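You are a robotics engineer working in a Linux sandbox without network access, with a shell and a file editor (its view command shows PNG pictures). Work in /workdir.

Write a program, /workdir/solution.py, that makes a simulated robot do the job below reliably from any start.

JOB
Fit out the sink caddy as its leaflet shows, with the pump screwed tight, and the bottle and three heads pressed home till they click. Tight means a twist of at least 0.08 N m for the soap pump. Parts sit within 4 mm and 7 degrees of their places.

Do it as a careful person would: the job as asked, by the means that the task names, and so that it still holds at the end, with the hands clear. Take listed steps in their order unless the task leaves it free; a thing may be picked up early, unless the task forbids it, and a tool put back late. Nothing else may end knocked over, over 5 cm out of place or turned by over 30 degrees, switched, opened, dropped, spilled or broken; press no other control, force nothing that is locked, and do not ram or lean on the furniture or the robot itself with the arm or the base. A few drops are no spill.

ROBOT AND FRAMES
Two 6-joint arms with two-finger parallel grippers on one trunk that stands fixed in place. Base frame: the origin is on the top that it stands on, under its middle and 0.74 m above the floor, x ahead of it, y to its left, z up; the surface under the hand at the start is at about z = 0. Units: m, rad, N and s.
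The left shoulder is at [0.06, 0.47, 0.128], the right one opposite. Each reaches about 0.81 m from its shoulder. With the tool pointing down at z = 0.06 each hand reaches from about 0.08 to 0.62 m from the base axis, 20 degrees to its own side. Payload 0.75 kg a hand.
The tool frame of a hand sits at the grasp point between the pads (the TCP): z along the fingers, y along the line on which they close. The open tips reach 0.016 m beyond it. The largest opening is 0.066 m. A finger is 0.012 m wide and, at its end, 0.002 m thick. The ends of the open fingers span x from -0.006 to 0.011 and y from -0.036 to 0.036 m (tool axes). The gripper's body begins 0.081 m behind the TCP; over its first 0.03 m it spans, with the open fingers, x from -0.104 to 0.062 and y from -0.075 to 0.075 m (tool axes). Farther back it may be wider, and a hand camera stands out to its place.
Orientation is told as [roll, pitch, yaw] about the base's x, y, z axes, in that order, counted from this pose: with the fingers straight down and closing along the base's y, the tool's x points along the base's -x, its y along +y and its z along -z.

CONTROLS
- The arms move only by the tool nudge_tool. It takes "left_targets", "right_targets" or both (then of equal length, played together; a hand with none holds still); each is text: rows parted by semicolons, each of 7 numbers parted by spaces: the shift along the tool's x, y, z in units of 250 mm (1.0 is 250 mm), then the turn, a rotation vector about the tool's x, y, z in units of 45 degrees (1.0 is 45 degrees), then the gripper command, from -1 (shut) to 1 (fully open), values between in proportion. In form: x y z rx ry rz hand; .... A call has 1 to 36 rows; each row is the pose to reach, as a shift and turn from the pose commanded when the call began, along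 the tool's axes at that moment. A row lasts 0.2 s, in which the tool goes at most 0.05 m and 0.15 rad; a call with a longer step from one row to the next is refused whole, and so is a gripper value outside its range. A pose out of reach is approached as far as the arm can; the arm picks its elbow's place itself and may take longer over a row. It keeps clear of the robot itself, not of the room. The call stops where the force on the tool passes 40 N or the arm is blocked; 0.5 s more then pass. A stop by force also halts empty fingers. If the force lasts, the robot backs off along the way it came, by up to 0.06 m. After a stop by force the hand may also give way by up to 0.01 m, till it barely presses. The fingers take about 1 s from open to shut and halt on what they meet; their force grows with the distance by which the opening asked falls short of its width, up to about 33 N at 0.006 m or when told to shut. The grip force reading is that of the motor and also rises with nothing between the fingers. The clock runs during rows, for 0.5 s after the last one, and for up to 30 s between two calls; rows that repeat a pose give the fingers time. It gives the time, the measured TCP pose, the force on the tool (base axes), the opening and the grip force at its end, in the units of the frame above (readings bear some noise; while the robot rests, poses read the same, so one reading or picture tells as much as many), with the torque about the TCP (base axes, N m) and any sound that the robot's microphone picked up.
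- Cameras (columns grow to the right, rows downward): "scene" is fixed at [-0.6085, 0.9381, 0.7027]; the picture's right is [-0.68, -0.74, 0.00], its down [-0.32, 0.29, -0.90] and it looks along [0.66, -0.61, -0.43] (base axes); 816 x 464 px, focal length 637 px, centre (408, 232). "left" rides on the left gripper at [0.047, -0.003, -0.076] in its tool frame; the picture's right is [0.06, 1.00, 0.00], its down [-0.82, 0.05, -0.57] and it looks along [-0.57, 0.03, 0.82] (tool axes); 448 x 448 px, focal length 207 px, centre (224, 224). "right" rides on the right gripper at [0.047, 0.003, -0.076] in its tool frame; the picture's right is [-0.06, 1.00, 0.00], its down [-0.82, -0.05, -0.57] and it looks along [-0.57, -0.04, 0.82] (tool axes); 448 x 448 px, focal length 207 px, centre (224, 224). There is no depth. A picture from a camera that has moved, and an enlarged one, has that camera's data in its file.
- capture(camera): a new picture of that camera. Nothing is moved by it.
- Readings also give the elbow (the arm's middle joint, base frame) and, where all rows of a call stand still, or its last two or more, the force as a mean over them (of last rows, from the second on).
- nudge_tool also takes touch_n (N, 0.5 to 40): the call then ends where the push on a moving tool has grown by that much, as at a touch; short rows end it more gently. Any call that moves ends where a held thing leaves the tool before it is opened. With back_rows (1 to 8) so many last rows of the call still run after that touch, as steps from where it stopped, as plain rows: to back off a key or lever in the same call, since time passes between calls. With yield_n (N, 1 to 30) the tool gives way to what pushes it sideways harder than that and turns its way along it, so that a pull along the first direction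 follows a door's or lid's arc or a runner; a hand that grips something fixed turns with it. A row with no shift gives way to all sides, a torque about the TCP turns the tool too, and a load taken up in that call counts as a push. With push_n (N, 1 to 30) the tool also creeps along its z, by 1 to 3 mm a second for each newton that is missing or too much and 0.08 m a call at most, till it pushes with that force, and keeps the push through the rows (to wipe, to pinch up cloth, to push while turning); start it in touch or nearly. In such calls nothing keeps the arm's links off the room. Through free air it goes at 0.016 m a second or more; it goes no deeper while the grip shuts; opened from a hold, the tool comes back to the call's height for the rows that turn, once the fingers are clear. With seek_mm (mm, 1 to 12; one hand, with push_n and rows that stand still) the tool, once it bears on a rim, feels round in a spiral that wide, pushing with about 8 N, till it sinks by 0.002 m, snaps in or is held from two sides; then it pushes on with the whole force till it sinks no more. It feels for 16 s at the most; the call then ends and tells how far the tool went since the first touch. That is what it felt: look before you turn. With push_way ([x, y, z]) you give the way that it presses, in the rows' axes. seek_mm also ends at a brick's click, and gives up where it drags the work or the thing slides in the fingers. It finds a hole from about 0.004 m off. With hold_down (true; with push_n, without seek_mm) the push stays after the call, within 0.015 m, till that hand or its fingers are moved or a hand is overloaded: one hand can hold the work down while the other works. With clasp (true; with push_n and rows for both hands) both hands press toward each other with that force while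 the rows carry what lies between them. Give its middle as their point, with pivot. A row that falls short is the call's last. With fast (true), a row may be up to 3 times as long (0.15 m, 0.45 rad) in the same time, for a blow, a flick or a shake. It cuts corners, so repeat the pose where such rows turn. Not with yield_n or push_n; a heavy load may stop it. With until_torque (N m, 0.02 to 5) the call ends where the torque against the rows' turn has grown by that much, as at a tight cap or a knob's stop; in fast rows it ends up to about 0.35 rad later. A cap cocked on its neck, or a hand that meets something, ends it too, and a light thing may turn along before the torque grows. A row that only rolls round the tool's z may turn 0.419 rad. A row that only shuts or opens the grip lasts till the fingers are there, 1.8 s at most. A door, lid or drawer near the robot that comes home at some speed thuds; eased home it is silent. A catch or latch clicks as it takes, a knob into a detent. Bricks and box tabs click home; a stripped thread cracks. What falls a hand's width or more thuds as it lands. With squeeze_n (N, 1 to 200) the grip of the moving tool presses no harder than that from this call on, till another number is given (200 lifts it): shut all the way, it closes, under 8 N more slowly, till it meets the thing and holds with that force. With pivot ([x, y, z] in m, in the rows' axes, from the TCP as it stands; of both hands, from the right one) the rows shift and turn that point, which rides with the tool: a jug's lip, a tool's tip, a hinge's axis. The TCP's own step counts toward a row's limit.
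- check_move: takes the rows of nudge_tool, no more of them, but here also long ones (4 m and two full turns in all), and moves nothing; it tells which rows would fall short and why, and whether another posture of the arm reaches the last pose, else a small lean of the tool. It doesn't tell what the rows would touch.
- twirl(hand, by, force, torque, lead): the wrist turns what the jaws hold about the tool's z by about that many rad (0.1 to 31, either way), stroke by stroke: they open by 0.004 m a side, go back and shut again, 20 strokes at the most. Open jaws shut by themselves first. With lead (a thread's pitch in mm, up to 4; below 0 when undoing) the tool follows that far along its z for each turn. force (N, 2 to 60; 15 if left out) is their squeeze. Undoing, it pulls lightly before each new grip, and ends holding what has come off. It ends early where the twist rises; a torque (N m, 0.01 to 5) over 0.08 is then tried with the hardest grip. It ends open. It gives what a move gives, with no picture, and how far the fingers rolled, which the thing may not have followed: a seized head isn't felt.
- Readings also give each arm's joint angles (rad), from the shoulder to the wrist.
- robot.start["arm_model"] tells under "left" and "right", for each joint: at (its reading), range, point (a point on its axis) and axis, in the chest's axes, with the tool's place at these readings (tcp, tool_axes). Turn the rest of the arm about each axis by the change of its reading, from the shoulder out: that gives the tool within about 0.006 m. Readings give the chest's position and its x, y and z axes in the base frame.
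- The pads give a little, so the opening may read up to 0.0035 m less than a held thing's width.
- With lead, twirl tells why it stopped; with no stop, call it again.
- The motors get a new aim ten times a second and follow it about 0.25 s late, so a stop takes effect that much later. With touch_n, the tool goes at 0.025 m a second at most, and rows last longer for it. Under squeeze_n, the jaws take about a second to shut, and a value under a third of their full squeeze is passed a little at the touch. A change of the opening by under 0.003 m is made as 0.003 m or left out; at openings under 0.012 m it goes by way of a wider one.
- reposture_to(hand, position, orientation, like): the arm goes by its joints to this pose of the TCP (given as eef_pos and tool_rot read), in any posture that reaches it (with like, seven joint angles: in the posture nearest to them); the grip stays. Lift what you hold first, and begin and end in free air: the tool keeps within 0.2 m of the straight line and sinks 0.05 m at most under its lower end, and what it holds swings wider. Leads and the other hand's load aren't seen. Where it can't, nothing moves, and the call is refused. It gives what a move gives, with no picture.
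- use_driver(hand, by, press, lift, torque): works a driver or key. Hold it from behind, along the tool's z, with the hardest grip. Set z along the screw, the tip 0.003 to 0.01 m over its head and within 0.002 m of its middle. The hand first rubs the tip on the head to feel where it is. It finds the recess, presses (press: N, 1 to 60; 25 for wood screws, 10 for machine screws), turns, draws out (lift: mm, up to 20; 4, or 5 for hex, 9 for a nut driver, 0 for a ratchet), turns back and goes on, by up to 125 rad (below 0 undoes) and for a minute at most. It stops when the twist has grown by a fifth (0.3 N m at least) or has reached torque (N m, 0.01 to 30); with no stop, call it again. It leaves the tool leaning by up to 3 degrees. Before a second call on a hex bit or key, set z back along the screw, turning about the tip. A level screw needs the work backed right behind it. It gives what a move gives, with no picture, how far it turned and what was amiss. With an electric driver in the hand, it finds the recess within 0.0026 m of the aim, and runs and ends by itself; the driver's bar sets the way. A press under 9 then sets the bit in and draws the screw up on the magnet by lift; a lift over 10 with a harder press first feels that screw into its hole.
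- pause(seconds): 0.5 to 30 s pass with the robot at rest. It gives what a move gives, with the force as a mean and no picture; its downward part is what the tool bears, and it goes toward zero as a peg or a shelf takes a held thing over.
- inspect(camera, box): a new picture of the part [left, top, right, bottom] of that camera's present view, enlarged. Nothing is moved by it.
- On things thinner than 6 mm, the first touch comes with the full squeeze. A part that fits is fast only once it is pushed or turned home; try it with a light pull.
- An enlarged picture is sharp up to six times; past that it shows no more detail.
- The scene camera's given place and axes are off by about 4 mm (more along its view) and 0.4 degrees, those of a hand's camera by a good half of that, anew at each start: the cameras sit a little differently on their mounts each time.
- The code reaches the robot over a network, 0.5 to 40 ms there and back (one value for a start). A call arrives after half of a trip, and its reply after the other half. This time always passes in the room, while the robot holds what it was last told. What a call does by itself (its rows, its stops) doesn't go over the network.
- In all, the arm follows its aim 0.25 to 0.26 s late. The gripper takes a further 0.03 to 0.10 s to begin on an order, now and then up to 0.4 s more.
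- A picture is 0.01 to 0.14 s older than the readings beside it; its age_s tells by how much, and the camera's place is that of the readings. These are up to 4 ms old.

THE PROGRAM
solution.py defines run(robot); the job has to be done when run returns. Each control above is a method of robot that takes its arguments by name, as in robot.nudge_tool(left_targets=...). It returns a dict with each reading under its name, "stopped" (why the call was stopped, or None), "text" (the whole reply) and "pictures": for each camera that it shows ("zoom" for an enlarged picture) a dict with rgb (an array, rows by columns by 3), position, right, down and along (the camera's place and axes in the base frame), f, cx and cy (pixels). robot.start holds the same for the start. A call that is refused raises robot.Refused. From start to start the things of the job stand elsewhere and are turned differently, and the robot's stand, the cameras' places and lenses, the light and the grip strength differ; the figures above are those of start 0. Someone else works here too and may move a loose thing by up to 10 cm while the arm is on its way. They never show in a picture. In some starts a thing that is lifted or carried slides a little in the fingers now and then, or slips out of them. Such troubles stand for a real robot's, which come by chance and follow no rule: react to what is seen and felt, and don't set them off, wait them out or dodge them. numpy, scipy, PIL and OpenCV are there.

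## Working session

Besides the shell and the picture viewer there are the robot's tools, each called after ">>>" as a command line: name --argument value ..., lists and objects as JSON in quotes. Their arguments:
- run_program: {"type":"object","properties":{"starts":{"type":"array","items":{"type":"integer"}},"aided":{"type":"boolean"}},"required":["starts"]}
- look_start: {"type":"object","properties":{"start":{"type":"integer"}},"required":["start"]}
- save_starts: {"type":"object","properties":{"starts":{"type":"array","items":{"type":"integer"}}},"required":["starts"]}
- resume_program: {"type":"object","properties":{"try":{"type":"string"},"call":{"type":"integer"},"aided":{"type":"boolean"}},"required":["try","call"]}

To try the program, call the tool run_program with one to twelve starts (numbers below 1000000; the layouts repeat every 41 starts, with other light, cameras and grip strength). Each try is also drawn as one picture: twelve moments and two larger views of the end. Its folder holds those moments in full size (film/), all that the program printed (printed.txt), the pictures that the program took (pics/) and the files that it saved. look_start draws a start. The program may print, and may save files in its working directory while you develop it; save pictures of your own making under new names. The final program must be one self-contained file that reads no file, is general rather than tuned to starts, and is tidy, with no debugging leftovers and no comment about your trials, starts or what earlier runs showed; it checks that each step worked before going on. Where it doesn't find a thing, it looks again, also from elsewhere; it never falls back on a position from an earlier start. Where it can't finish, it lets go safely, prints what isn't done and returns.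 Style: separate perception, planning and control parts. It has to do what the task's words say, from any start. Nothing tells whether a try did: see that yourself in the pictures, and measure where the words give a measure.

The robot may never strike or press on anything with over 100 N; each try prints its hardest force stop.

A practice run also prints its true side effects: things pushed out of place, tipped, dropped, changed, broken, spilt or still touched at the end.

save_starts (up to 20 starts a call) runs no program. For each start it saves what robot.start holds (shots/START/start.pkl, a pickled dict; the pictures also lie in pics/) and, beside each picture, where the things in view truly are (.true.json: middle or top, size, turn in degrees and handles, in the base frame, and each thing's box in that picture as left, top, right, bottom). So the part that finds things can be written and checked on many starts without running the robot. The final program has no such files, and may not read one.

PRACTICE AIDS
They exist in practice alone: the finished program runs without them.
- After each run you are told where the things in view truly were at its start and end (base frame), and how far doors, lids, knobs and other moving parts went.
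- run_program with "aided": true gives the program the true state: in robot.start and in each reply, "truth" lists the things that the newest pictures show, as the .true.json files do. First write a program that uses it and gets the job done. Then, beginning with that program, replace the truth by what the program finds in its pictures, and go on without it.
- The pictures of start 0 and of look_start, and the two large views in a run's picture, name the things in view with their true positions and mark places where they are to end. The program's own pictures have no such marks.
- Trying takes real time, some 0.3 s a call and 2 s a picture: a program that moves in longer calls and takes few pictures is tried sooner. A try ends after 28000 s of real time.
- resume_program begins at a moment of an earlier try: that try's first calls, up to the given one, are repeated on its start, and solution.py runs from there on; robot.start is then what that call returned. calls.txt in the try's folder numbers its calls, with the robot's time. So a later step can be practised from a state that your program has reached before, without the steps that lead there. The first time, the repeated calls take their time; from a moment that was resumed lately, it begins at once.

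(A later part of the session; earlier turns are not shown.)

```bash
cd /workdir && cat dev/src/50_space.py dev/src/55_regrasp.py; cat dev/devtools.py dev/build.py dev/see.py dev/off.py
```

```text
# ======================================================================================
# Planning: free space, paths and viewpoints
# ======================================================================================

PARKED = np.array([0.0, -0.35, 1.6, 0.0, 1.85, 0.0])
JOINT_COST = np.array([1.2, 1.2, 1.0, 0.6, 0.6, 0.5])
HAND_BALLS = np.array([[0, 0, -5, 42], [0, 0, -45, 62], [0, 50, -82, 38], [0, -50, -82, 38],
                       [40, 0, -83, 30], [-60, 0, -118, 42], [-98, 0, -118, 40], [-8, 0, -120, 45],
                       [-8, 0, -165, 45], [0, 0, -200, 45]]) * MM


@lru_cache(None)
def skin_of(shape, spacing):
    return shape.skin(spacing)[0]


@lru_cache(None)
def hand_points(gap, spacing):
    finger = skin_of(FINGER, spacing)
    return np.vstack([apply(T, finger) for T in finger_poses(np.eye(4), gap)])


def arm_balls(arm, q):
    """Centres and radii of balls around the upper arm (4), the forearm (4) and the hand."""
    upper, fore, _, tool = arm.links(q)
    along = np.outer([0.0, 0.09, 0.18, 0.27], UP)
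    centres = np.concatenate([apply(upper, along), apply(fore, along), apply(tool, HAND_BALLS[:, :3])], -2)
    return centres, np.r_[[0.07] * 4, [0.055] * 4, HAND_BALLS[:, 3]]


def ball_gaps(first, second):
    (a, a_radii), (b, b_radii) = first, second
    return length(a[..., :, None, :] - b[..., None, :, :]) - a_radii[:, None] - b_radii


class Terrain:
    """A height map of the table with everything on it. Without edges the table is unexplored."""
    CELL, CORNER, SIZE = 2 * MM, np.array([-0.4, -0.9]), np.array([650, 900])

    def __init__(self, placed, edges):
        right, left = edges or NARROWEST
        x, y = np.meshgrid(*(self.CORNER[i] + self.CELL * np.arange(self.SIZE[i]) for i in (0, 1)),
                           indexing="ij", sparse=True)
        self.heights = np.where((x > 0.78) | (y < right - 0.025), 0.9, 0.22 * (y > left + 0.02)).astype(np.float32)
        if edges is None:
            self.heights = np.maximum(self.heights, np.clip(2 * (x - 0.33), 0.14, 0.28)).astype(np.float32)
        for shape, T in placed:
            for cloud, planes in zip(shape.clouds, shape.solids.placed(T, MM).pieces()):
                self.draw(apply(T, cloud), planes)
        self.grown = {}

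    def cells(self, points):
        return np.clip(((points[..., :2] - self.CORNER) / self.CELL + 0.5).astype(int), 0, self.SIZE - 1)

    def draw(self, cloud, planes):
        low, high = self.cells(cloud.min(0) - 2 * MM), self.cells(cloud.max(0) + 2 * MM) + 1
        x, y = (self.CORNER[i] + self.CELL * np.arange(low[i], high[i]) for i in (0, 1))
        top = np.full((len(x), len(y)), np.inf)
        bottom = -top
        for a, b, c, d in planes:
            level = -(a * x[:, None] + b * y + d) / (c if abs(c) > 1e-6 else 1e-6)
            if c > -1e-6:
                top = np.minimum(top, level)
            else:
                bottom = np.maximum(bottom, level)
        patch = self.heights[low[0]:high[0], low[1]:high[1]]
        patch[...] = np.maximum(patch, np.where(top > bottom, top - MM, 0))

    def height(self, points, margin):
        """The greatest height within margin of each point."""
        size = 2 * int(margin / self.CELL + 0.25) + 1
        if size not in self.grown:
            self.grown[size] = cv2.dilate(self.heights, cv2.getStructuringElement(cv2.MORPH_ELLIPSE, (size, size)))
        cells = self.cells(points)
        return self.grown[size][cells[..., 0], cells[..., 1]]

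    def clears(self, poses, points, margin):
        """For each of the poses, whether the points that it carries keep the margin."""
        free = np.ones(len(poses), bool)
        for some in np.array_split(np.arange(len(poses)), len(poses) * len(points) // 100000 + 1):
            placed = apply(poses[some], points)
            free[some] = np.all(placed[..., 2] > self.height(placed, margin) + margin, axis=-1)
        return free


class Space:
    """The room in which one arm may move, with its fingers this far apart and perhaps a load
    (its shape and its pose in the tool frame). other holds the balls around the other arm."""

    def __init__(self, arm, terrain, other=None, gap=OPEN, load=None):
        self.arm, self.terrain, self.other, self.gap, self.load = arm, terrain, other, round(gap, 3), load

    def with_gap(self, gap):
        return Space(self.arm, self.terrain, self.other, gap, self.load)

    def allows(self, q, margin):
        spacing = 6 * MM if margin < 6 * MM else 14 * MM
        upper, fore, _, tool = self.arm.links(q)
        checks = [(tool, hand_points(self.gap, spacing), margin),
                  (tool, skin_of(PALM, 14 * MM), max(margin, 6 * MM)),
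                  (fore, skin_of(FOREARM, 30 * MM), max(margin, 14 * MM)),
                  (upper, UPPER_ARM.points[4:], 6 * MM)]
        if self.load:
            checks.append((tool, apply(self.load[1], skin_of(self.load[0], spacing)), margin))
        centres, radii = arm_balls(self.arm, q)
        free = ball_gaps((centres[:, :4], radii[:4]), (centres[:, 8:], radii[8:])).min((1, 2)) > 0.01
        if self.other is not None:
            free &= ball_gaps((centres, radii), self.other).min((1, 2)) > 0.02
        for poses, points, keep in checks:
            free[free] = self.terrain.clears(poses[free], points, keep)
        return free

    def passable(self, waypoints, margin):
        """Whether the way is free; the margin may be narrower close to its two ends."""
        q = densely(waypoints, 0.025)
        tips = self.arm.tool(q)[:, :3, 3]
        near = np.minimum(*(np.maximum(length(tips - tips[i]), 0.3 * length(q - q[i])) for i in (0, -1))) < 0.04
        return all(self.allows(some, keep).all() for some, keep in (
            (q[~near][::5], margin), (q[~near], margin), (q[near], min(margin, 4 * MM))))

    def path(self, start, goal):
        """Waypoints from start to goal: straight if possible, else lifted, else by a detour."""
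        escape = lifted(start, 0.02 * np.arange(20)[:, None])
        clear = np.argmax(self.allows(escape, 4 * MM))
        start, lifts = escape[clear], [0.0, 0.08, 0.18, 0.32, 0.5]
        ways = [[start, lifted(start, a), lifted(goal, b), goal] for a in lifts for b in lifts]
        chance = np.random.default_rng(0)
        for _ in range(150):
            a, b, share = chance.uniform(0.05, 0.5), chance.uniform(0.05, 0.5), chance.uniform(0, 1, 6)
            middle = start + (goal - start) * share
            middle[1:3] += (PARKED[1:3] - middle[1:3]) * chance.uniform(0.2, 1.1)
            ways.append([start, lifted(start, a), middle, lifted(goal, b), goal])
        ways.sort(key=lambda way: travel(np.diff(way, axis=0)).sum())
        for margin, way in itertools.product((16 * MM, 9 * MM, 5 * MM), ways):
            if self.passable(way, margin):
                return densely([*escape[:clear], *way], 0.02)
        raise Trouble("there is no free way for the arm")


def lifted(q, by):
    return q - by * np.array([0, 1, 0, 0, 0, 0])


def travel(change):
    return length(change * JOINT_COST)


def densely(waypoints, step):
    waypoints = np.array(waypoints)
    along = np.r_[0, np.cumsum(travel(np.diff(waypoints, axis=0)) + 1e-9)]
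    at = np.union1d(np.linspace(0, along[-1], int(along[-1] / step) + 2), along)
    return np.stack([np.interp(at, along, column) for column in waypoints.T], -1)


def viewpoints(space, point, distances, tilts, margin=20 * MM):
    """Postures that show the point in the part of the hand camera's picture that the fingers
    leave free, with their camera poses. tilts are angles of sight from the vertical."""
    quarter = np.arange(12) * 30 * DEG
    heading, tilt, roll, distance = np.array([
        (h, t, r, d) for t in tilts for h in (quarter if t else [0.0]) for r in quarter for d in distances]).T
    sight = spin(2, heading) @ spin(1, tilt) @ spin(2, roll) @ DOWNWARD
    tools = sight @ spin(1, 8 * DEG)
    tools[:, :3, 3] = point - sight[:, :3, 2] * distance[:, None] - tools[:, :3, :3] @ space.arm.mount[:3, 3]
    q, room = space.arm.solve(tools)
    q, tools = q[room > 0.1], tools[room > 0.1]
    free = space.allows(q, margin)
    return q[free], tools[free] @ space.arm.mount


def best_view(space, q_now, points, blockers, beside=None):
    """A posture that shows the points from the side, past the blockers. beside is the place of
    another camera whose line of sight should be crossed."""
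    centre = points.mean(0)
    q, cameras = viewpoints(space, centre, (0.2, 0.27, 0.35, 0.45, 0.56), np.array([25, 45, 60, 72]) * DEG)
    if not len(q):
        raise Trouble("there is no place to look from")
    eyes, which = np.unique(cameras[:, :3, 3].round(4), axis=0, return_inverse=True)
    sight = unit(eyes - centre)
    merit = 3 * np.array([1 - blockers.hide(points, eye).mean() for eye in eyes]) \
        - 1.5 * length(eyes - centre) - np.abs(sight[:, 2] - 0.55)
    if beside is not None:
        merit += length(np.cross(sight, unit(beside - centre)))
    return q[np.argmax(merit[which] - 0.12 * travel(q - q_now))]


# ======================================================================================
# Planning: which hand takes a part how, and where it changes its grip on the way
# ======================================================================================

HOVER = 80 * MM
REGRASP_COST = 1.2


def backed(tool, distance, upward):
    """The tool drawn back along its own z (upward = 0), straight up (1) or in between."""
    moved = tool.copy()
    moved[..., :3, 3] += distance * unit(upward * UP - (1 - upward) * tool[..., :3, 2])
    return moved


@dataclass
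class Stance:
    """A hand's pose at a part that rests at `place`; upward tells the way in and out (see backed)."""
    side: str
    hold: Hold
    tool: np.ndarray
    place: np.ndarray
    upward: float
    cost: float


class Stances:
    """The best stance for each of some places and each of some (side, hold) options."""

    def __init__(self, spaces, options, places, symmetries, lift, lean_cost):
        self.options, self.places = options, np.array(places)
        self.cost = np.full((len(places), len(options)), np.inf)
        self.choices = {}
        for k, (side, hold) in enumerate(options):
            turned = self.places[:, None] @ symmetries
            costs, upward = rate_stances(spaces[side], hold, turned @ hold.tool, lift, lean_cost)
            best = np.arange(len(places)), costs.argmin(1)
            self.cost[:, k] = costs[best] + hold.cost
            self.choices[k] = turned[best], upward[best]

    def stance(self, place, option):
        (side, hold), (turned, upward) = self.options[option], self.choices[option]
        return Stance(side, hold, turned[place] @ hold.tool, turned[place], upward[place], self.cost[place, option])


def rate_stances(space, hold, tools, lift, lean_cost):
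    """The cost of each tool pose (infinite where it won't do) and the best way in to it."""
    size, tools = tools.shape[:-2], tools.reshape(-1, 4, 4)
    cost, upward = np.full(len(tools), np.inf), np.zeros(len(tools))
    space = space.with_gap(hold.gap)
    left = np.flatnonzero((tools[:, 2, 2] < -0.3) & (np.abs(tools[:, 2, 1]) < 0.14))
    q, room = space.arm.solve(tools[left])
    room = np.minimum(room, space.arm.solve(raised(tools[left], lift))[1])
    good = room > 0.03
    good[good] = space.allows(q[good], 1.5 * MM)
    left, q, room = left[good], q[good], room[good]
    plain = lean_cost * np.arccos(np.minimum(-tools[left, 2, 2], 1)) ** 2 + 2 * np.maximum(0.25 - room, 0) \
        + 0.5 * ~space.allows(q, 3.5 * MM) + 0.2 * ~space.allows(q, 8 * MM) \
        + 0.06 * q[:, 3] ** 2 + 0.15 * np.maximum(q[:, 1], 0) ** 2 + 2 * np.abs(tools[left, 2, 1])
    for way in (0.0, 0.5, 1.0):
        good = np.isinf(cost[left])
        for distance, margin in ((HOVER, 5 * MM), (45 * MM, 2 * MM), (20 * MM, 1.5 * MM)):
            there, room = space.arm.solve(backed(tools[left[good]], distance, way))
            good[good] = (room > 0.02) & (np.abs(there - q[good]).max(1) < 1.0) & space.allows(there, margin)
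        cost[left[good]], upward[left[good]] = plain[good] + 0.4 * way, way
    return cost.reshape(size), upward.reshape(size)


def free_places(terrain, kind):
    """Poses in which a part may be set down on open table."""
    spots = np.array([(x, y, 0) for x in np.arange(0.1, 0.52, 0.035) for y in np.arange(-0.42, 0.43, 0.035)])
    room = sum(terrain.height(spots, margin) < 3 * MM for margin in (44 * MM, 60 * MM, 80 * MM))
    chosen = []
    for k in np.argsort(np.abs(spots[:, 1]) + np.abs(spots[:, 0] - 0.25) - room):
        if room[k] and all(length(spots[k] - other) > 0.09 for other in chosen):
            chosen.append(spots[k])
    places = []
    for rest in kind.rests[:kind.stable]:
        rest = shift(*-apply(rest, kind.shape.centre)[:2]) @ rest
        yaws = np.arange(0, 360 / kind.repeats(rest), 30) * DEG
        places += [shift(*spot) @ spin(2, yaw) @ rest for spot in chosen[:16] for yaw in yaws]
    places = np.array(places).reshape(-1, 4, 4)
    return places[terrain.clears(raised(places, 20 * MM), skin_of(kind.shape, 14 * MM) , 15 * MM)] if len(places) else places


def hands_apart(first, second):
    """Whether two holds on the same part leave room for both hands."""
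    solids = Solids.joined([PALM.solids.placed(first.tool, 14 * MM)]
                           + [FINGER.solids.placed(T, 4 * MM) for T in finger_poses(first.tool, first.gap)])
    points = np.vstack([hand_points(round(second.gap, 3), 6 * MM), skin_of(PALM, 14 * MM)])
    return solids.distance(apply(second.tool, points)).min() > 0


class Route:
    """Plans a part's way to its seat. spaces: the room for each arm without the part itself."""

    def __init__(self, spaces, part, seat, shunned):
        self.spaces, self.part, self.kind, self.shunned = spaces, part, part.kind, shunned
        self.options = [(side, hold) for side in SIDES for hold in self.kind.holds]
        self.seat = seat
        self.finishes = self.at_seat(self.options)

    def at_seat(self, options):
        return Stances(self.spaces, options, [self.seat], self.kind.symmetries, self.part.entry + 25 * MM, 0.8)

    def penalty(self, purpose, options):
        return np.array([self.shunned.get((purpose, side, hold), 0.0) for side, hold in options])

    def from_rest(self):
        """The stance in which to pick the part up where it is now."""
        lift = 45 * MM if self.part.rider_of else 25 * MM
        starts = Stances(self.spaces, self.options, [self.part.pose], self.kind.symmetries, lift, 0.25)
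        costs = starts.cost[0] + self.penalty("pick", self.options)
        return starts.stance(0, self.onward(self.options, costs, self.finishes)[0])

    def from_hand(self, side, hold):
        """Where to take the part that is held thus: ("seat", stance), ("table", stance) or
        ("hand", (giver's stance, taker's stance))."""
        options = [(side, hold)]
        return self.onward(options, np.zeros(1), self.at_seat(options))[1:]
< truncated lines 308-309 >
... def for_turning(self):
        """A stance from straight above from which the hand can turn the seated part all round."""
        hold = min(self.kind.holds, key=lambda hold: hold.tool[2, 2])
        hold = Hold(shift(z=3 * MM) @ hold.tool, hold.width)
        place = shift(*self.part.pose[:2, 3], self.seat[2, 3] + 5 * MM)
        stances = Stances(self.spaces, [(side, hold) for side in SIDES], [place], self.kind.symmetries, 0.0, 0.0)
        costs = stances.cost[0] + self.penalty("turn", stances.options)
        for k, side in enumerate(SIDES):
            space = self.spaces[side].with_gap(OPEN)
            costs[k] += 5 * np.mean(~space.allows(space.arm.solve(place @ self.kind.symmetries @ hold.tool)[0], 2 * MM))
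        LOG("   turning", costs)  #DEV
        if not np.isfinite(costs.min()):
            raise Trouble(f"no hand can reach the {self.part.name} from above")
        return stances.stance(0, np.argmin(costs))

    def in_place(self):
        """The stance in which to take hold again of the part that stands in its parent."""
        stances = Stances(self.spaces, self.options, [self.part.pose], self.kind.symmetries, 0.0, 0.8)
        costs = stances.cost[0] + self.penalty("seat", self.options)
        if not np.isfinite(costs.min()):
            raise Trouble(f"no hand can take hold of the {self.part.name} again")
        return stances.stance(0, np.argmin(costs))

    def onward(self, options, costs, finishes):
        """The best of the options that have these costs so far, and its next destination."""
        direct = costs + finishes.cost[0] + self.penalty("seat", options)
        first = int(np.argmin(direct))
        plans = [(direct[first], first, "seat", lambda: finishes.stance(0, first))]
        usable = np.flatnonzero(np.isfinite(costs))
        if len(usable) and direct[first] > costs.min() + REGRASP_COST + self.finishes.cost.min():
            change = self.by_table if self.kind.stable else self.by_hand
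            cost, index, purpose, stance = change([options[k] for k in usable], costs[usable])
            plans.append((cost, usable[index], purpose, stance))
        cost, index, purpose, stance = min(plans, key=lambda plan: plan[0])
        if not np.isfinite(cost):
            raise Trouble(f"no way was found to bring the {self.part.name} to its place")
        LOG("   route", self.part.name, purpose, round(cost, 2))  #DEV
        return index, purpose, stance()

    def remaining(self):
        return self.finishes.cost[0] + self.penalty("seat", self.options)

    @cached_property
    def places(self):
        return free_places(self.spaces["left"].terrain, self.kind)

    def on_table(self, options):
        return Stances(self.spaces, options, self.places, self.kind.symmetries, 25 * MM, 0.25)

    def by_table(self, options, costs):
        if not len(self.places):
            return np.inf, 0, "table", None
        first = self.on_table(options)
        so_far = costs + first.cost + self.penalty("table", options) + REGRASP_COST
        last = np.flatnonzero(np.isfinite(self.remaining()))
        ahead = (self.on_table([self.options[k] for k in last]).cost + self.remaining()[last]).min(1, initial=np.inf)
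        if (so_far + ahead[:, None]).min() > costs.min() + 2 * REGRASP_COST + 2.0:
            steps = self.on_table(self.options).cost
            for _ in range(2):
                in_hand = (steps + ahead[:, None]).min(0) + REGRASP_COST
                ahead = np.minimum(ahead, (steps + in_hand).min(1))
        place, index = np.unravel_index(np.argmin(so_far + ahead[:, None]), so_far.shape)
        return so_far[place, index] + ahead[place], index, "table", lambda: first.stance(place, index)

    def by_hand(self, options, costs):
        places = np.array([shift(x, y, z) @ spin(2, yaw * DEG) @ spin(0, lean * DEG)
                           for x, y, z in ((0.26, 0, 0.17), (0.2, 0, 0.21), (0.32, 0, 0.22))
                           for yaw in range(0, 360, 30) for lean in (-25, 0, 25)])
        unturned, remaining = np.eye(4)[None], self.remaining()
        takers = [(side, Hold(S @ hold.tool, hold.width), cost) for (side, hold), cost in zip(self.options, remaining)
                  for S in self.kind.symmetries if np.isfinite(cost)]
        giving = Stances(self.spaces, options, places, unturned, 0.0, 0.2)
        taking = Stances(self.spaces, [taker[:2] for taker in takers], places, unturned, 0.0, 0.2)
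        total = (costs + giving.cost)[:, :, None] + (taking.cost + [taker[2] for taker in takers])[:, None] + REGRASP_COST
        for (i, (side, hold)), (j, (other, taken, _)) in itertools.product(enumerate(options), enumerate(takers)):
            if np.isfinite(total[:, i, j]).any() and (side == other or not hands_apart(hold, taken)):
                total[:, i, j] = np.inf
        for flat in np.argsort(total, axis=None)[:200]:
            place, i, j = np.unravel_index(flat, total.shape)
            pair = giving.stance(place, i), taking.stance(place, j)
            if np.isfinite(total[place, i, j]) and not pair[0].upward + pair[1].upward:
                arms = [self.spaces[s.side].arm for s in pair]
                gaps = ball_gaps(*(arm_balls(arm, arm.solve(s.tool)[0]) for arm, s in zip(arms, pair)))
                if min(gaps[:8].min(), gaps[:, :8].min()) > 0.03:
                    return total[place, i, j], i, "hand", lambda: pair
        return np.inf, 0, "hand", None


# ---- dev only ----
import pickle, time, os, sys, glob, json
np.set_printoptions(suppress=True, precision=2, linewidth=200)


class Log:
    def __init__(s, robot):
        s.robot = robot; s.start = robot.start; s.Refused = robot.Refused; s.n = 0; s.log = []; s.keep('start', {}, robot.start, 0)

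    def keep(s, name, kw, r, dt):
        r = dict(r); r['pictures'] = {c: {k: v for k, v in p.items() if k != 'rgb'} for c, p in r.get('pictures', {}).items()}
        s.log.append((s.n, name, kw, r, dt))

    def __getattr__(s, name):
        def f(**kw):
            t = time.time(); r = getattr(s.robot, name)(**kw); s.n += 1; s.keep(name, kw, r, time.time() - t); return r
        return f

    def save(s):
        pickle.dump(s.log, open('log.pkl', 'wb'))


def overlay(view, items, scale=2, blockers=(), robot=False, crop=None):
    im = cv2.resize(view.rgb[..., ::-1], None, fx=scale, fy=scale, interpolation=cv2.INTER_CUBIC)
    for k, (shape, T) in enumerate(items):
        pts = apply(T, shape.outline(T, view.eye, max(1 * MM, 5 / scale * view.pixel_size(T[:3, 3])))[0])
        if not len(pts): continue
        seen = view.shows(pts, blockers) if not robot else np.ones(len(pts), bool)
        for u, s in zip(view.project(pts)[0], seen):
            if view.holds(u, 0): cv2.circle(im, tuple(((u + .5) * scale * 16 - 8).astype(int)), 14, (0, 0, 255) if s else (255, 128, 0), -1, cv2.LINE_AA, 4)
    return im


REC = []; KEPT = []


def dump(rig, groups, name='st.pkl', **extra):
    st = [(v[0].station.camera, v[0].station.joints, v[0].station.gaps, [(w.rgb, w.focal, w.centre) for w in v]) for v in groups]
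    pickle.dump((st, REC, rig.robot.start, dict(errors={s: h.arm.errors for s, h in rig.hands.items()}, **extra)), open(name, 'wb'))


def true_poses(TT, colours=None):
    """poses of the kit from a truth list (dev only)"""
    P = {}; pads = 0; divs = 0
    for t in TT:
        n = t['name']; c = np.array(t['centre']); Y = spin(2, t['yaw'] * DEG)
        name = {'sink caddy': 'caddy', 'packing block': 'block', 'caddy leaflet': 'leaflet', 'dish soap bottle': 'bottle', 'soap pump': 'pump', 'pump head': 'pump head', 'dish brush handle': 'dish handle', 'cup brush handle': 'cup handle', 'dish brush head': 'dish head', 'cup brush head': 'cup head'}.get(n)
        if n == 'washing-up pad': name = ('blue', 'yellow', 'red')[pads] + ' pad'; pads += 1
        if n == 'caddy divider': name = ('first', 'second')[divs] + ' divider'; divs += 1
        K = KINDS[name.split()[-1] if name.endswith(('pad', 'divider')) else name]
        R = Y @ (spin(2, TRUE_TURN.get(name.split()[-1] if 'pad' in name else name, 0) * DEG) @ (lying(0) if t['tilt'] > 45 else np.eye(4)))
        R[:3, 3] = c - apply(R, K.shape.centre); P[name] = R
    return P


TRUE_TURN = {'pump': 180, 'bottle': 0, 'cup head': 180}


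SHOTS = [0]


def LOG(*a):
    with open('log.txt', 'a') as f: print(*a, file=f)


def SHOW(name, guess, views, ex):
    SHOTS[0] += 1; d = twist_between(guess.first, guess.frame)
    LOG('  [%d] %s sup %.2f seen %.0f moved %s mm %s deg' % (SHOTS[0], name, guess.support, guess.seen * 1e3, (d[:3] * 1e3).round(1), (d[3:] / DEG).round(1)))
    os.makedirs('see', exist_ok=True); W = ex.world; flat = lambda S: (S.planes.astype('f4'), S.sizes, S.centres, S.radii)
    thing = next(t for t in W.things.values() if name.startswith(t.name) and t.shape is guess.shape)
    pickle.dump(dict(name=thing.name, first=guess.first @ shift(*-guess.pivot), pose=guess.pose, prior=guess.prior, pivot=guess.pivot,
                     views=[(cv2.imencode('.jpg', v.rgb, [1, 97])[1], v.focal, v.centre, v.station.pose, flat(v.station.robot)) for v in views],
                     others={t.name: t.pose for t in W.present(thing)}, tools=[h.tool for h in ex.hands]), open('see/%03d.pkl' % SHOTS[0], 'wb'))


def SNAP(ex, hand, tag):
    SHOTS[0] += 1; os.makedirs('see', exist_ok=True); LOG('  [%d] snap %s' % (SHOTS[0], tag))
    p = apply(hand.tool, 0.03 * UP) + 0.07 * np.vstack([np.eye(3), -np.eye(3)])
    cv2.imwrite('see/%03d.jpg' % SHOTS[0], np.vstack([cv2.resize(ex.rig.close_up(ex.rig.station('scene'), p).rgb[..., ::-1], (788, 448)), np.pad(ex.rig.picture(ex.rig.station(hand.side)).rgb[..., ::-1], ((0, 0), (0, 340), (0, 0)))]))


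class Counted:
    def __init__(s, robot, n=0, start=None):
        s.robot = robot; s.start = start or robot.start; s.Refused = robot.Refused; s.n = n; s.last = robot.start; s.keys = set(s.start) | {'text', 'stopped', 'left_mean force', 'right_mean force'}

    def __getattr__(s, name):
        def f(**kw):
            s.n += 1; r = getattr(s.robot, name)(**kw)
            if 'left_eef_pos' in r: s.last = r
            new = {k: v for k, v in r.items() if k not in s.keys and not any(w in k for w in ('truth', 'times;', 'allow a turn', 'taken'))}
            if r['stopped'] or new: LOG('   call', s.n, name, r['stopped'], new)
            return r
        return f


def checkpoint(ex, tag):
    R = ex.rig.robot; W = ex.world
    S = dict(n=R.n, start=R.start, edges=W.edges, surveys=ex.surveys, things={n: (t.pose, t.rider_of and t.rider_of.name, t.packed, t.fitted) for n, t in W.things.items()},
             hands={h.side: (h.arm.errors, h.q, h.gap, h.aim, h.opening, h.adrift, h.load and (h.load.part.name, (h.load.hold.tool, h.load.hold.width), h.load.pose, h.load.gap)) for h in ex.hands})
    pickle.dump(S, open('cp_%d.pkl' % R.n, 'wb')); LOG('CHECKPOINT', tag, R.n, 't', R.last['t'], 'cpu %.0f' % time.process_time())


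def restore(robot, cls):
    """dev/resume.txt holds the checkpoint file to go on from"""
    if robot.start['t'] < 1: return cls(Counted(robot)), False
    S = pickle.load(open('/workdir/' + open('/workdir/dev/resume.txt').read().strip(), 'rb')); ex = cls(Counted(robot, S['n'], S['start'])); load_state(ex, S); return ex, True


def load_state(ex, S):
    W = ex.world; W.edges = S['edges']; ex.surveys = S.get('surveys', 1)
    for n, (T, r, *more) in S['things'].items():
        t = W.things[n]; t.pose = T; t.rider_of = r and W.things[r]
        if more: t.packed, t.fitted = more
        else: t.fitted = bool(t.parent) and t.rider_of is t.parent
    for h in ex.hands:
        e, h.q, h.gap, h.aim, h.opening, h.adrift, l = S['hands'][h.side]; h.arm.set_errors(e)
        h.load = l and Load(W.things[l[0]], next((k for k in W.things[l[0]].kind.holds if np.allclose(k.tool, l[1][0])), Hold(*l[1])), l[2], l[3])
    ex.remap()


def MOVE(hand, reply):
    with open('moves.pkl', 'ab') as f: pickle.dump((hand.side, hand.aim, hand.q, hand.arm.droop(hand.q), hand.arm.jacobian(hand.q).T @ np.r_[hand.force, reply[hand.side + '_wrist_torque']], hand.force, bool(hand.load)), f)


def run(robot):
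    cv2.setNumThreads(1); job, resumed = restore(robot, Job)
    if resumed: job.prepare = lambda: None
    job.work()
    LOG('END', job.rig.robot.n, job.rig.robot.last['t'], 'cpu %.0f' % time.process_time())
import glob,sys,re
def source(final=False,extra=(),upto='99'):
    out=[]
    for f in [f for f in sorted(glob.glob('/workdir/dev/src/*.py')) if f.split('/')[-1][:2]<=upto]+list(extra):
        for l in open(f):
            if final and l.rstrip().endswith('#DEV'): continue
            out.append(l)
    return ''.join(out)
if __name__=='__main__':
    a=sys.argv[1:]
    if a==['final']: s=source(True)
    else: s=source(False,['/workdir/dev/devtools.py']+a)
    open('/workdir/solution.py','w').write(s); open('/workdir/dev/sol.py','w').write(source(False,['/workdir/dev/devtools.py']))
    compile(s,'solution.py','exec'); print(len(s.splitlines()),'lines')
from off import *
# usage: see.py RUN 12 13c ... [-f first pose] ; writes dev/m.png
a=sys.argv[1:]; run=glob.glob('/workdir/runs/%03d_start*%s'%(int(a[0].split('_')[0]),a[0].split('_')[1] if '_' in a[0] else ''))
run=[r for r in run if '_' not in a[0] or r.endswith('start'+a[0].split('_')[1])][0].split('/')[-1]; ims=[]; first='-f' in a
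for x in a[1:]:
    if x[0]=='-': continue
    n=int(x.rstrip('abcd')); k='abcd'.index(x[-1]) if x[-1] in 'abcd' else 0
    if os.path.exists(f'/workdir/runs/{run}/see/{n:03d}.jpg'): ims.append(cv2.imread(f'/workdir/runs/{run}/see/{n:03d}.jpg')); continue
    D=shot(run,n); im=overlay(D['views'][k],[(D['thing'].shape,D['first' if first else 'pose'])],2,D['blockers']); cv2.putText(im,x,(5,30),0,1,(0,0,255),2); ims.append(im)
mont(ims,'/workdir/dev/m.png',min(len(ims),3 if len(ims)>4 else 2),size=450 if len(ims)>4 else 560)
import sys; sys.path.insert(0,'/workdir/dev')
from sol import *
from mont import mont
from layouts import things
class Fake:
    Refused=Exception
    def __init__(s,start): s.start=start
def load(run,name='st'):
    st,rec,start,X=pickle.load(open(f'{run}/{name}.pkl','rb')); rig=Rig(Fake(start)); out=[]
    for s,e in X['errors'].items(): rig.hands[s].arm.set_errors(e)
    for cam,j,g,vs in st:
        S=Station(cam,j,g); rig.locate(S)
        out.append((S,[View(S,dict(rgb=r,f=f,cx=c[0]+.5,cy=c[1]+.5)) for r,f,c in vs]))
    X['rec']=rec; return rig,out,X
def truth(run): return things(int(run.rstrip('/').split('start')[1])%41)
def bgr(v): return v.rgb[...,::-1].copy()
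def shot(run,n):
    D=pickle.load(open(f'/workdir/runs/{run}/see/{int(n):03d}.pkl','rb')); K=kit(); V=[]
    for j,f,c,T,R in D['views']:
        S=Station('x',{},{},T,Solids(R[0].astype(float),*R[1:])); V.append(View(S,dict(rgb=cv2.imdecode(j,1),f=f,cx=c[0]+.5,cy=c[1]+.5)))
    D['views']=V; D['thing']=K[D['name']]; D['blockers']=[Solids.joined([K[n].shape.solids.placed(T,.0007) for n,T in D['others'].items()])]; return D
```

```bash
cd /workdir && ls runs | tail -12; grep -v "^  \[" runs/027_start0/log.txt | cut -c1-150 | head -150
```

```text
019_start0
020_start0
021_start0
022_start0
023_start0
024_start0
025_start0
026_start0
027_start0
028_start0
029_start0
030_start0
CHECKPOINT pump 288 t 443.4 cpu 0
   seat left lean 1 up 0.0 cost 0.02 [365.38 151.07 118.8 ]
   eased in [-0.28  0.05 -0.89] [-0.3  0.4  0.5]
   grasp gap 0.0328
   bear 3.0 [ 0.33 -0.25  3.82] [0.6 0.  6.2] 0.0328
   bear 4.5 [ 0.39 -0.23  3.82] [-1.4  2.6  8.2] 0.0328
   bear 6.0 [ 0.55 -0.27  3.82] [-0.7 -0.8 10.4] 0.0328
   bear 7.5 [ 0.69 -0.42  3.85] [-0.4  0.4 11.4] 0.0328
   bear 1.0 [ 0.53 -0.36  3.85] [ 0.25 -0.02 -0.6 ] 0.0328
CHECKPOINT released 309 t 482.1 cpu 1
   misfit [4.02 0.15 1.19]
   turning [0.01  inf]
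   turn left lean 0 up 0.0 cost 0.01 [364.64 151.03 120.96]
   eased in [-0.6  -0.05  0.76] [ 1.1 -0.7 -1.3]
   call 325 twirl None {'fingers rolled': 4.992, 'strokes': 3}
   call 326 twirl None {'fingers rolled': 4.992, 'strokes': 4}
   call 327 twirl the twist at the wrist rose to the torque asked for {'fingers rolled': 2.234, 'strokes': 3}
   misfit [28.88  2.33  7.04]
TROUBLE 334 the pump does not sit right yet
CHECKPOINT pump 334 t 578.6 cpu 3
   seat left lean 7 up 0.0 cost 0.02 [364.12 156.6  141.44]
TROUBLE 337 the pump is not where it was expected
   confirm caddy 0.91 6.22 0.8
   confirm leaflet 0.85 0.43 0.84
   confirm block 0.86 2.24 0.95
   confirm blue pad 0.69 0.83 0.55
   confirm yellow pad 0.91 0.74 0.67
   confirm red pad 0.82 1.27 0.64
   confirm cup head 0.8 0.75 1.0
   confirm cup handle 0.9 0.72 0.91
   confirm dish head 0.64 1.42 0.65
   confirm pump 0.79 0.47 0.23
   confirm dish handle 0.69 0.84 0.92
   confirm pump head 0.91 0.69 0.53
CHECKPOINT pump 395 t 638.6 cpu 6
   seat left lean 2 up 0.0 cost 0.22 [358.45 152.48 112.25]
   eased in [-0.2   0.17 -1.18] [-0.6 -0.4 -1.3]
   grasp gap 0.0326
   bear 3.0 [-3.71 -0.82 -0.81] [-3.5  1.6 11.4] 0.0326
   bear 1.0 [-3.81 -0.82 -0.81] [-4.69  2.95  4.05] 0.0326
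CHECKPOINT released 414 t 664.4 cpu 7
   misfit [-0.3   0.91  0.59]
   turning [0.01  inf]
   turn left lean 0 up 0.0 cost 0.01 [357.15 151.93 119.54]
   eased in [ 0.12 -0.58 -0.65] [1.6 0.2 1.4]
   call 428 twirl the twist at the wrist rose to the torque asked for {'fingers rolled': 0.0, 'strokes': 2}
   misfit [-1.04  0.53  0.89]
CHECKPOINT pump head 435 t 692.7 cpu 8
   route pump head seat 0.25
   pick left lean 0 up 0.0 cost 0.2 [105.09 255.19  20.01]
   eased in [ 0.23  0.4  -0.02] [ 0.3 -0.1  1.2]
   grasp gap 0.0235
CHECKPOINT picked 448 t 708.4 cpu 9
   route pump head seat 0.05
   seat left lean 1 up 0.0 cost 0.05 [358.9  152.72 141.46]
   at 8.0 [ 0.6  -0.65 20.07] [0.  0.1 0.8]
   at 4.0 [-0.66 -1.06 18.06] [-1.6  1.9 -0.7]
   at 0.0 [-0.38  0.12 13.56] [-0.1  0.7  0.5]
   at -3.0 [ 0.14 -0.27  8.25] [ 0.5 -0.4  2.3]
   bear 3.0 [ 0.12 -0.11  7.06] [-0.5  0.   2.8] 0.0235
   bear 3.0 [ 0.2  -0.09  6.65] [-1.2  1.4  2.4] 0.0235
   bear 4.5 [ 0.1  -0.04  6.54] [-0.3  0.4  6. ] 0.0235
   bear 6.0 [ 0.29 -0.03  6.35] [ 0.6 -1.5  5.8] 0.0235
   bear 7.5 [ 0.28 -0.11  5.34] [ 0.7 -1.3 10.5] 0.0235
   bear 3.0 [ 0.27 -0.21  5.34] [0.  0.4 3.6] 0.0235
   bear 4.5 [ 0.28 -0.19  5.34] [-0.3 -0.5  6. ] 0.0235
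   bear 6.0 [ 0.29 -0.1   5.25] [-0.4 -0.7 10.8] 0.0235
   bear 7.5 [ 0.23 -0.13  5.12] [-1.6  1.1  7. ] 0.0235
   bear 12.0 [ 0.25 -0.14  5.14] [-2.4   1.88  6.15] 0.0235
   bear 17.0 [ 0.25 -0.14  5.14] [-1.56  1.92 10.  ] 0.0235
   bear 22.0 [ 0.3  -0.05  5.04] [-0.16  0.07 11.24] 0.0235
   bear 27.0 [ 0.2  -0.25  4.84] [ 0.45 -0.59 14.53] 0.0235
   bear 32.0 [ 0.21 -0.14  4.53] [ 1.83 -2.   17.23] 0.0235
   bear 37.0 [ 0.21 -0.14  4.44] [ 1.1  -0.79 18.06] 0.0235
   bear 42.0 [ 0.09 -0.05  3.95] [ 0.65 -1.25 19.84] 0.0235
   bear 47.0 [0.13 0.12 3.35] [ 0.38 -0.57 24.52] 0.0235
   call 481 nudge_tool None {'heard': 'snap'}
   bear 52.0 [ 0.22  0.27 -0.57] [ 1.41 -1.34 22.92] 0.0235
   bear 1.0 [ 0.23  0.14 -0.47] [0.18 0.13 6.04] 0.0235
CHECKPOINT released 487 t 773.9 cpu 10
   misfit [-0.71  0.36  1.  ]
CHECKPOINT dish handle 491 t 773.9 cpu 10
   route dish handle seat 0.1
   pick right lean 0 up 0.0 cost 0.02 [ 357.38 -157.18   73.01]
   eased in [ 0.51 -1.18 -1.23] [-0.2 -0.7 -1.7]
   grasp gap 0.0165
CHECKPOINT picked 505 t 793.4 cpu 11
   route dish handle seat 0.09
   seat right lean 0 up 0.0 cost 0.09 [374.84 -20.6   83.  ]
   at 8.0 [-1.5   0.2  41.65] [0.  0.1 1. ]
   at 4.0 [-1.04 -0.34 38.25] [-3.9 -4.3 -0.7]
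   at 0.0 [-0.62 -0.18 29.7 ] [0.9 1.1 0.3]
   at -3.0 [-1.07  0.3  28.11] [ 1.3  1.6 -1.4]
   bear 3.0 [-0.4  -1.04 22.12] [-2.3 -2.4 -2.8] 0.0165
   bear 3.0 [-0.57 -1.45 13.23] [-2.  -2.4 -1.9] 0.0165
   bear 3.0 [-0.34 -1.58  6.54] [-2.1 -1.3 -1.9] 0.0165
   bear 3.0 [-0.52 -1.12  0.53] [2.3 5.1 1.9] 0.0165
   bear 3.0 [ 1.03 -0.05  0.5 ] [1.1 0.9 4.4] 0.0165
   bear 1.0 [ 0.6  -0.44  0.6 ] [-1.38 -0.75 -1.24] 0.0165
CHECKPOINT released 531 t 832.8 cpu 12
   misfit [0.43 0.93 0.27]
CHECKPOINT cup handle 535 t 832.8 cpu 12
   route cup handle seat 0.05
   pick right lean 0 up 0.0 cost 0.0 [ 284.27 -177.81   84.01]
   eased in [-0.2  -0.36 -1.88] [-1.   0.8 -2.6]
   grasp gap 0.0169
CHECKPOINT picked 550 t 854.2 cpu 13
   route cup handle seat 0.05
   seat right lean 0 up 0.0 cost 0.05 [381.47 -75.71  94.  ]
   at 8.0 [ 1.16 -1.35 35.22] [2.7 4.3 0.7]
   at 4.0 [ 0.57 -0.03 36.35] [-1.6 -1.1 -1.2]
   at 0.0 [ 0.48 -0.22 33.58] [ 0.2 -0.7  1.6]
   at -3.0 [ 0.78 -0.25 27.58] [0.7 1.2 1.3]
   bear 3.0 [-0.13 -0.76 24.49] [-0.2  0.2  0.6] 0.0169
   bear 3.0 [ 0.37 -1.05 16.08] [1.2 2.3 2. ] 0.0169
   bear 3.0 [ 0.01 -1.03 12.69] [1.  1.4 0.7] 0.0169
   bear 3.0 [ 0.71 -0.95  9.9 ] [0.8 1.5 0.9] 0.0169
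   bear 3.0 [ 0.23 -1.32  4.22] [-1.5 -2.3 -1.3] 0.0169
   bear 3.0 [-0.01 -1.55  0.32] [2.  4.3 1.1] 0.0169
   bear 3.0 [ 0.54 -0.33 -0.31] [-0.4  1.2  5.1] 0.0169
   bear 1.0 [ 0.65 -0.33 -0.22] [0.4  0.79 3.92] 0.0169
CHECKPOINT released 576 t 896.7 cpu 13
   misfit [-0.21  0.97  0.26]
CHECKPOINT dish head 580 t 896.7 cpu 13
   route dish head seat 0.12
   pick right lean 15 up 0.0 cost 0.02 [ 363.09 -230.18   29.83]
   eased in [ 0.96  0.53 -0.69] [ 1.5  2.2 -1.2]
   grasp gap 0.0405
CHECKPOINT picked 595 t 919.1 cpu 14
   route dish head seat 0.1
   seat right lean 15 up 0.0 cost 0.1 [375.27 -22.47 135.27]
   at 8.0 [ 1.02 -0.57 22.35] [-2.1 -2.8 -1.4]
   at 4.0 [ 1.02 -1.03 18.55] [ 0.2  0.3 -2. ]
   at 0.0 [ 0.26 -1.48 10.48] [1.8 1.6 1.2]
   at -3.0 [-0.82  0.62  9.6 ] [-2.7 -3.1 -1.6]
   bear 3.0 [1.76 0.05 6.86] [1.9 2.3 5.8] 0.0405
   bear 3.0 [ 1.14 -0.34  6.12] [-0.7 -1.4  3.1] 0.0405
   bear 4.5 [ 0.77 -0.48  5.44] [-1.   0.6  6. ] 0.0405
   bear 6.0 [ 0.91 -1.28  4.76] [ 0.3 -0.1  5.7] 0.0405
   bear 7.5 [ 0.49 -2.28  4.08] [-2.  -1.5  5.5] 0.0405
   bear 12.0 [ 0.59 -2.07  3.98] [-1.7  -2.15  7.53] 0.0405
   bear 17.0 [ 0.49 -1.97  3.98] [-0.79 -0.35  9.82] 0.0405
   bear 22.0 [-0.46 -2.07  3.77] [-0.47 -0.61 12.71] 0.0405
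   bear 27.0 [-1.15 -2.    3.86] [-0.73 -0.01 14.68] 0.0405
   bear 32.0 [-1.48 -1.98  3.66] [-0.89 -0.12 17.33] 0.0405
   bear 37.0 [-1.62 -2.01  3.66] [ 0.42  2.04 20.96] 0.0405
   call 622 nudge_tool None {'heard': 'snap'}
   bear 42.0 [-2.77 -3.09  0.33] [ 2.08  4.58 21.29] 0.0405
   bear 1.0 [-2.38 -1.98  0.89] [-0.4   0.52  3.05] 0.0405
CHECKPOINT released 628 t 966.1 cpu 15
```

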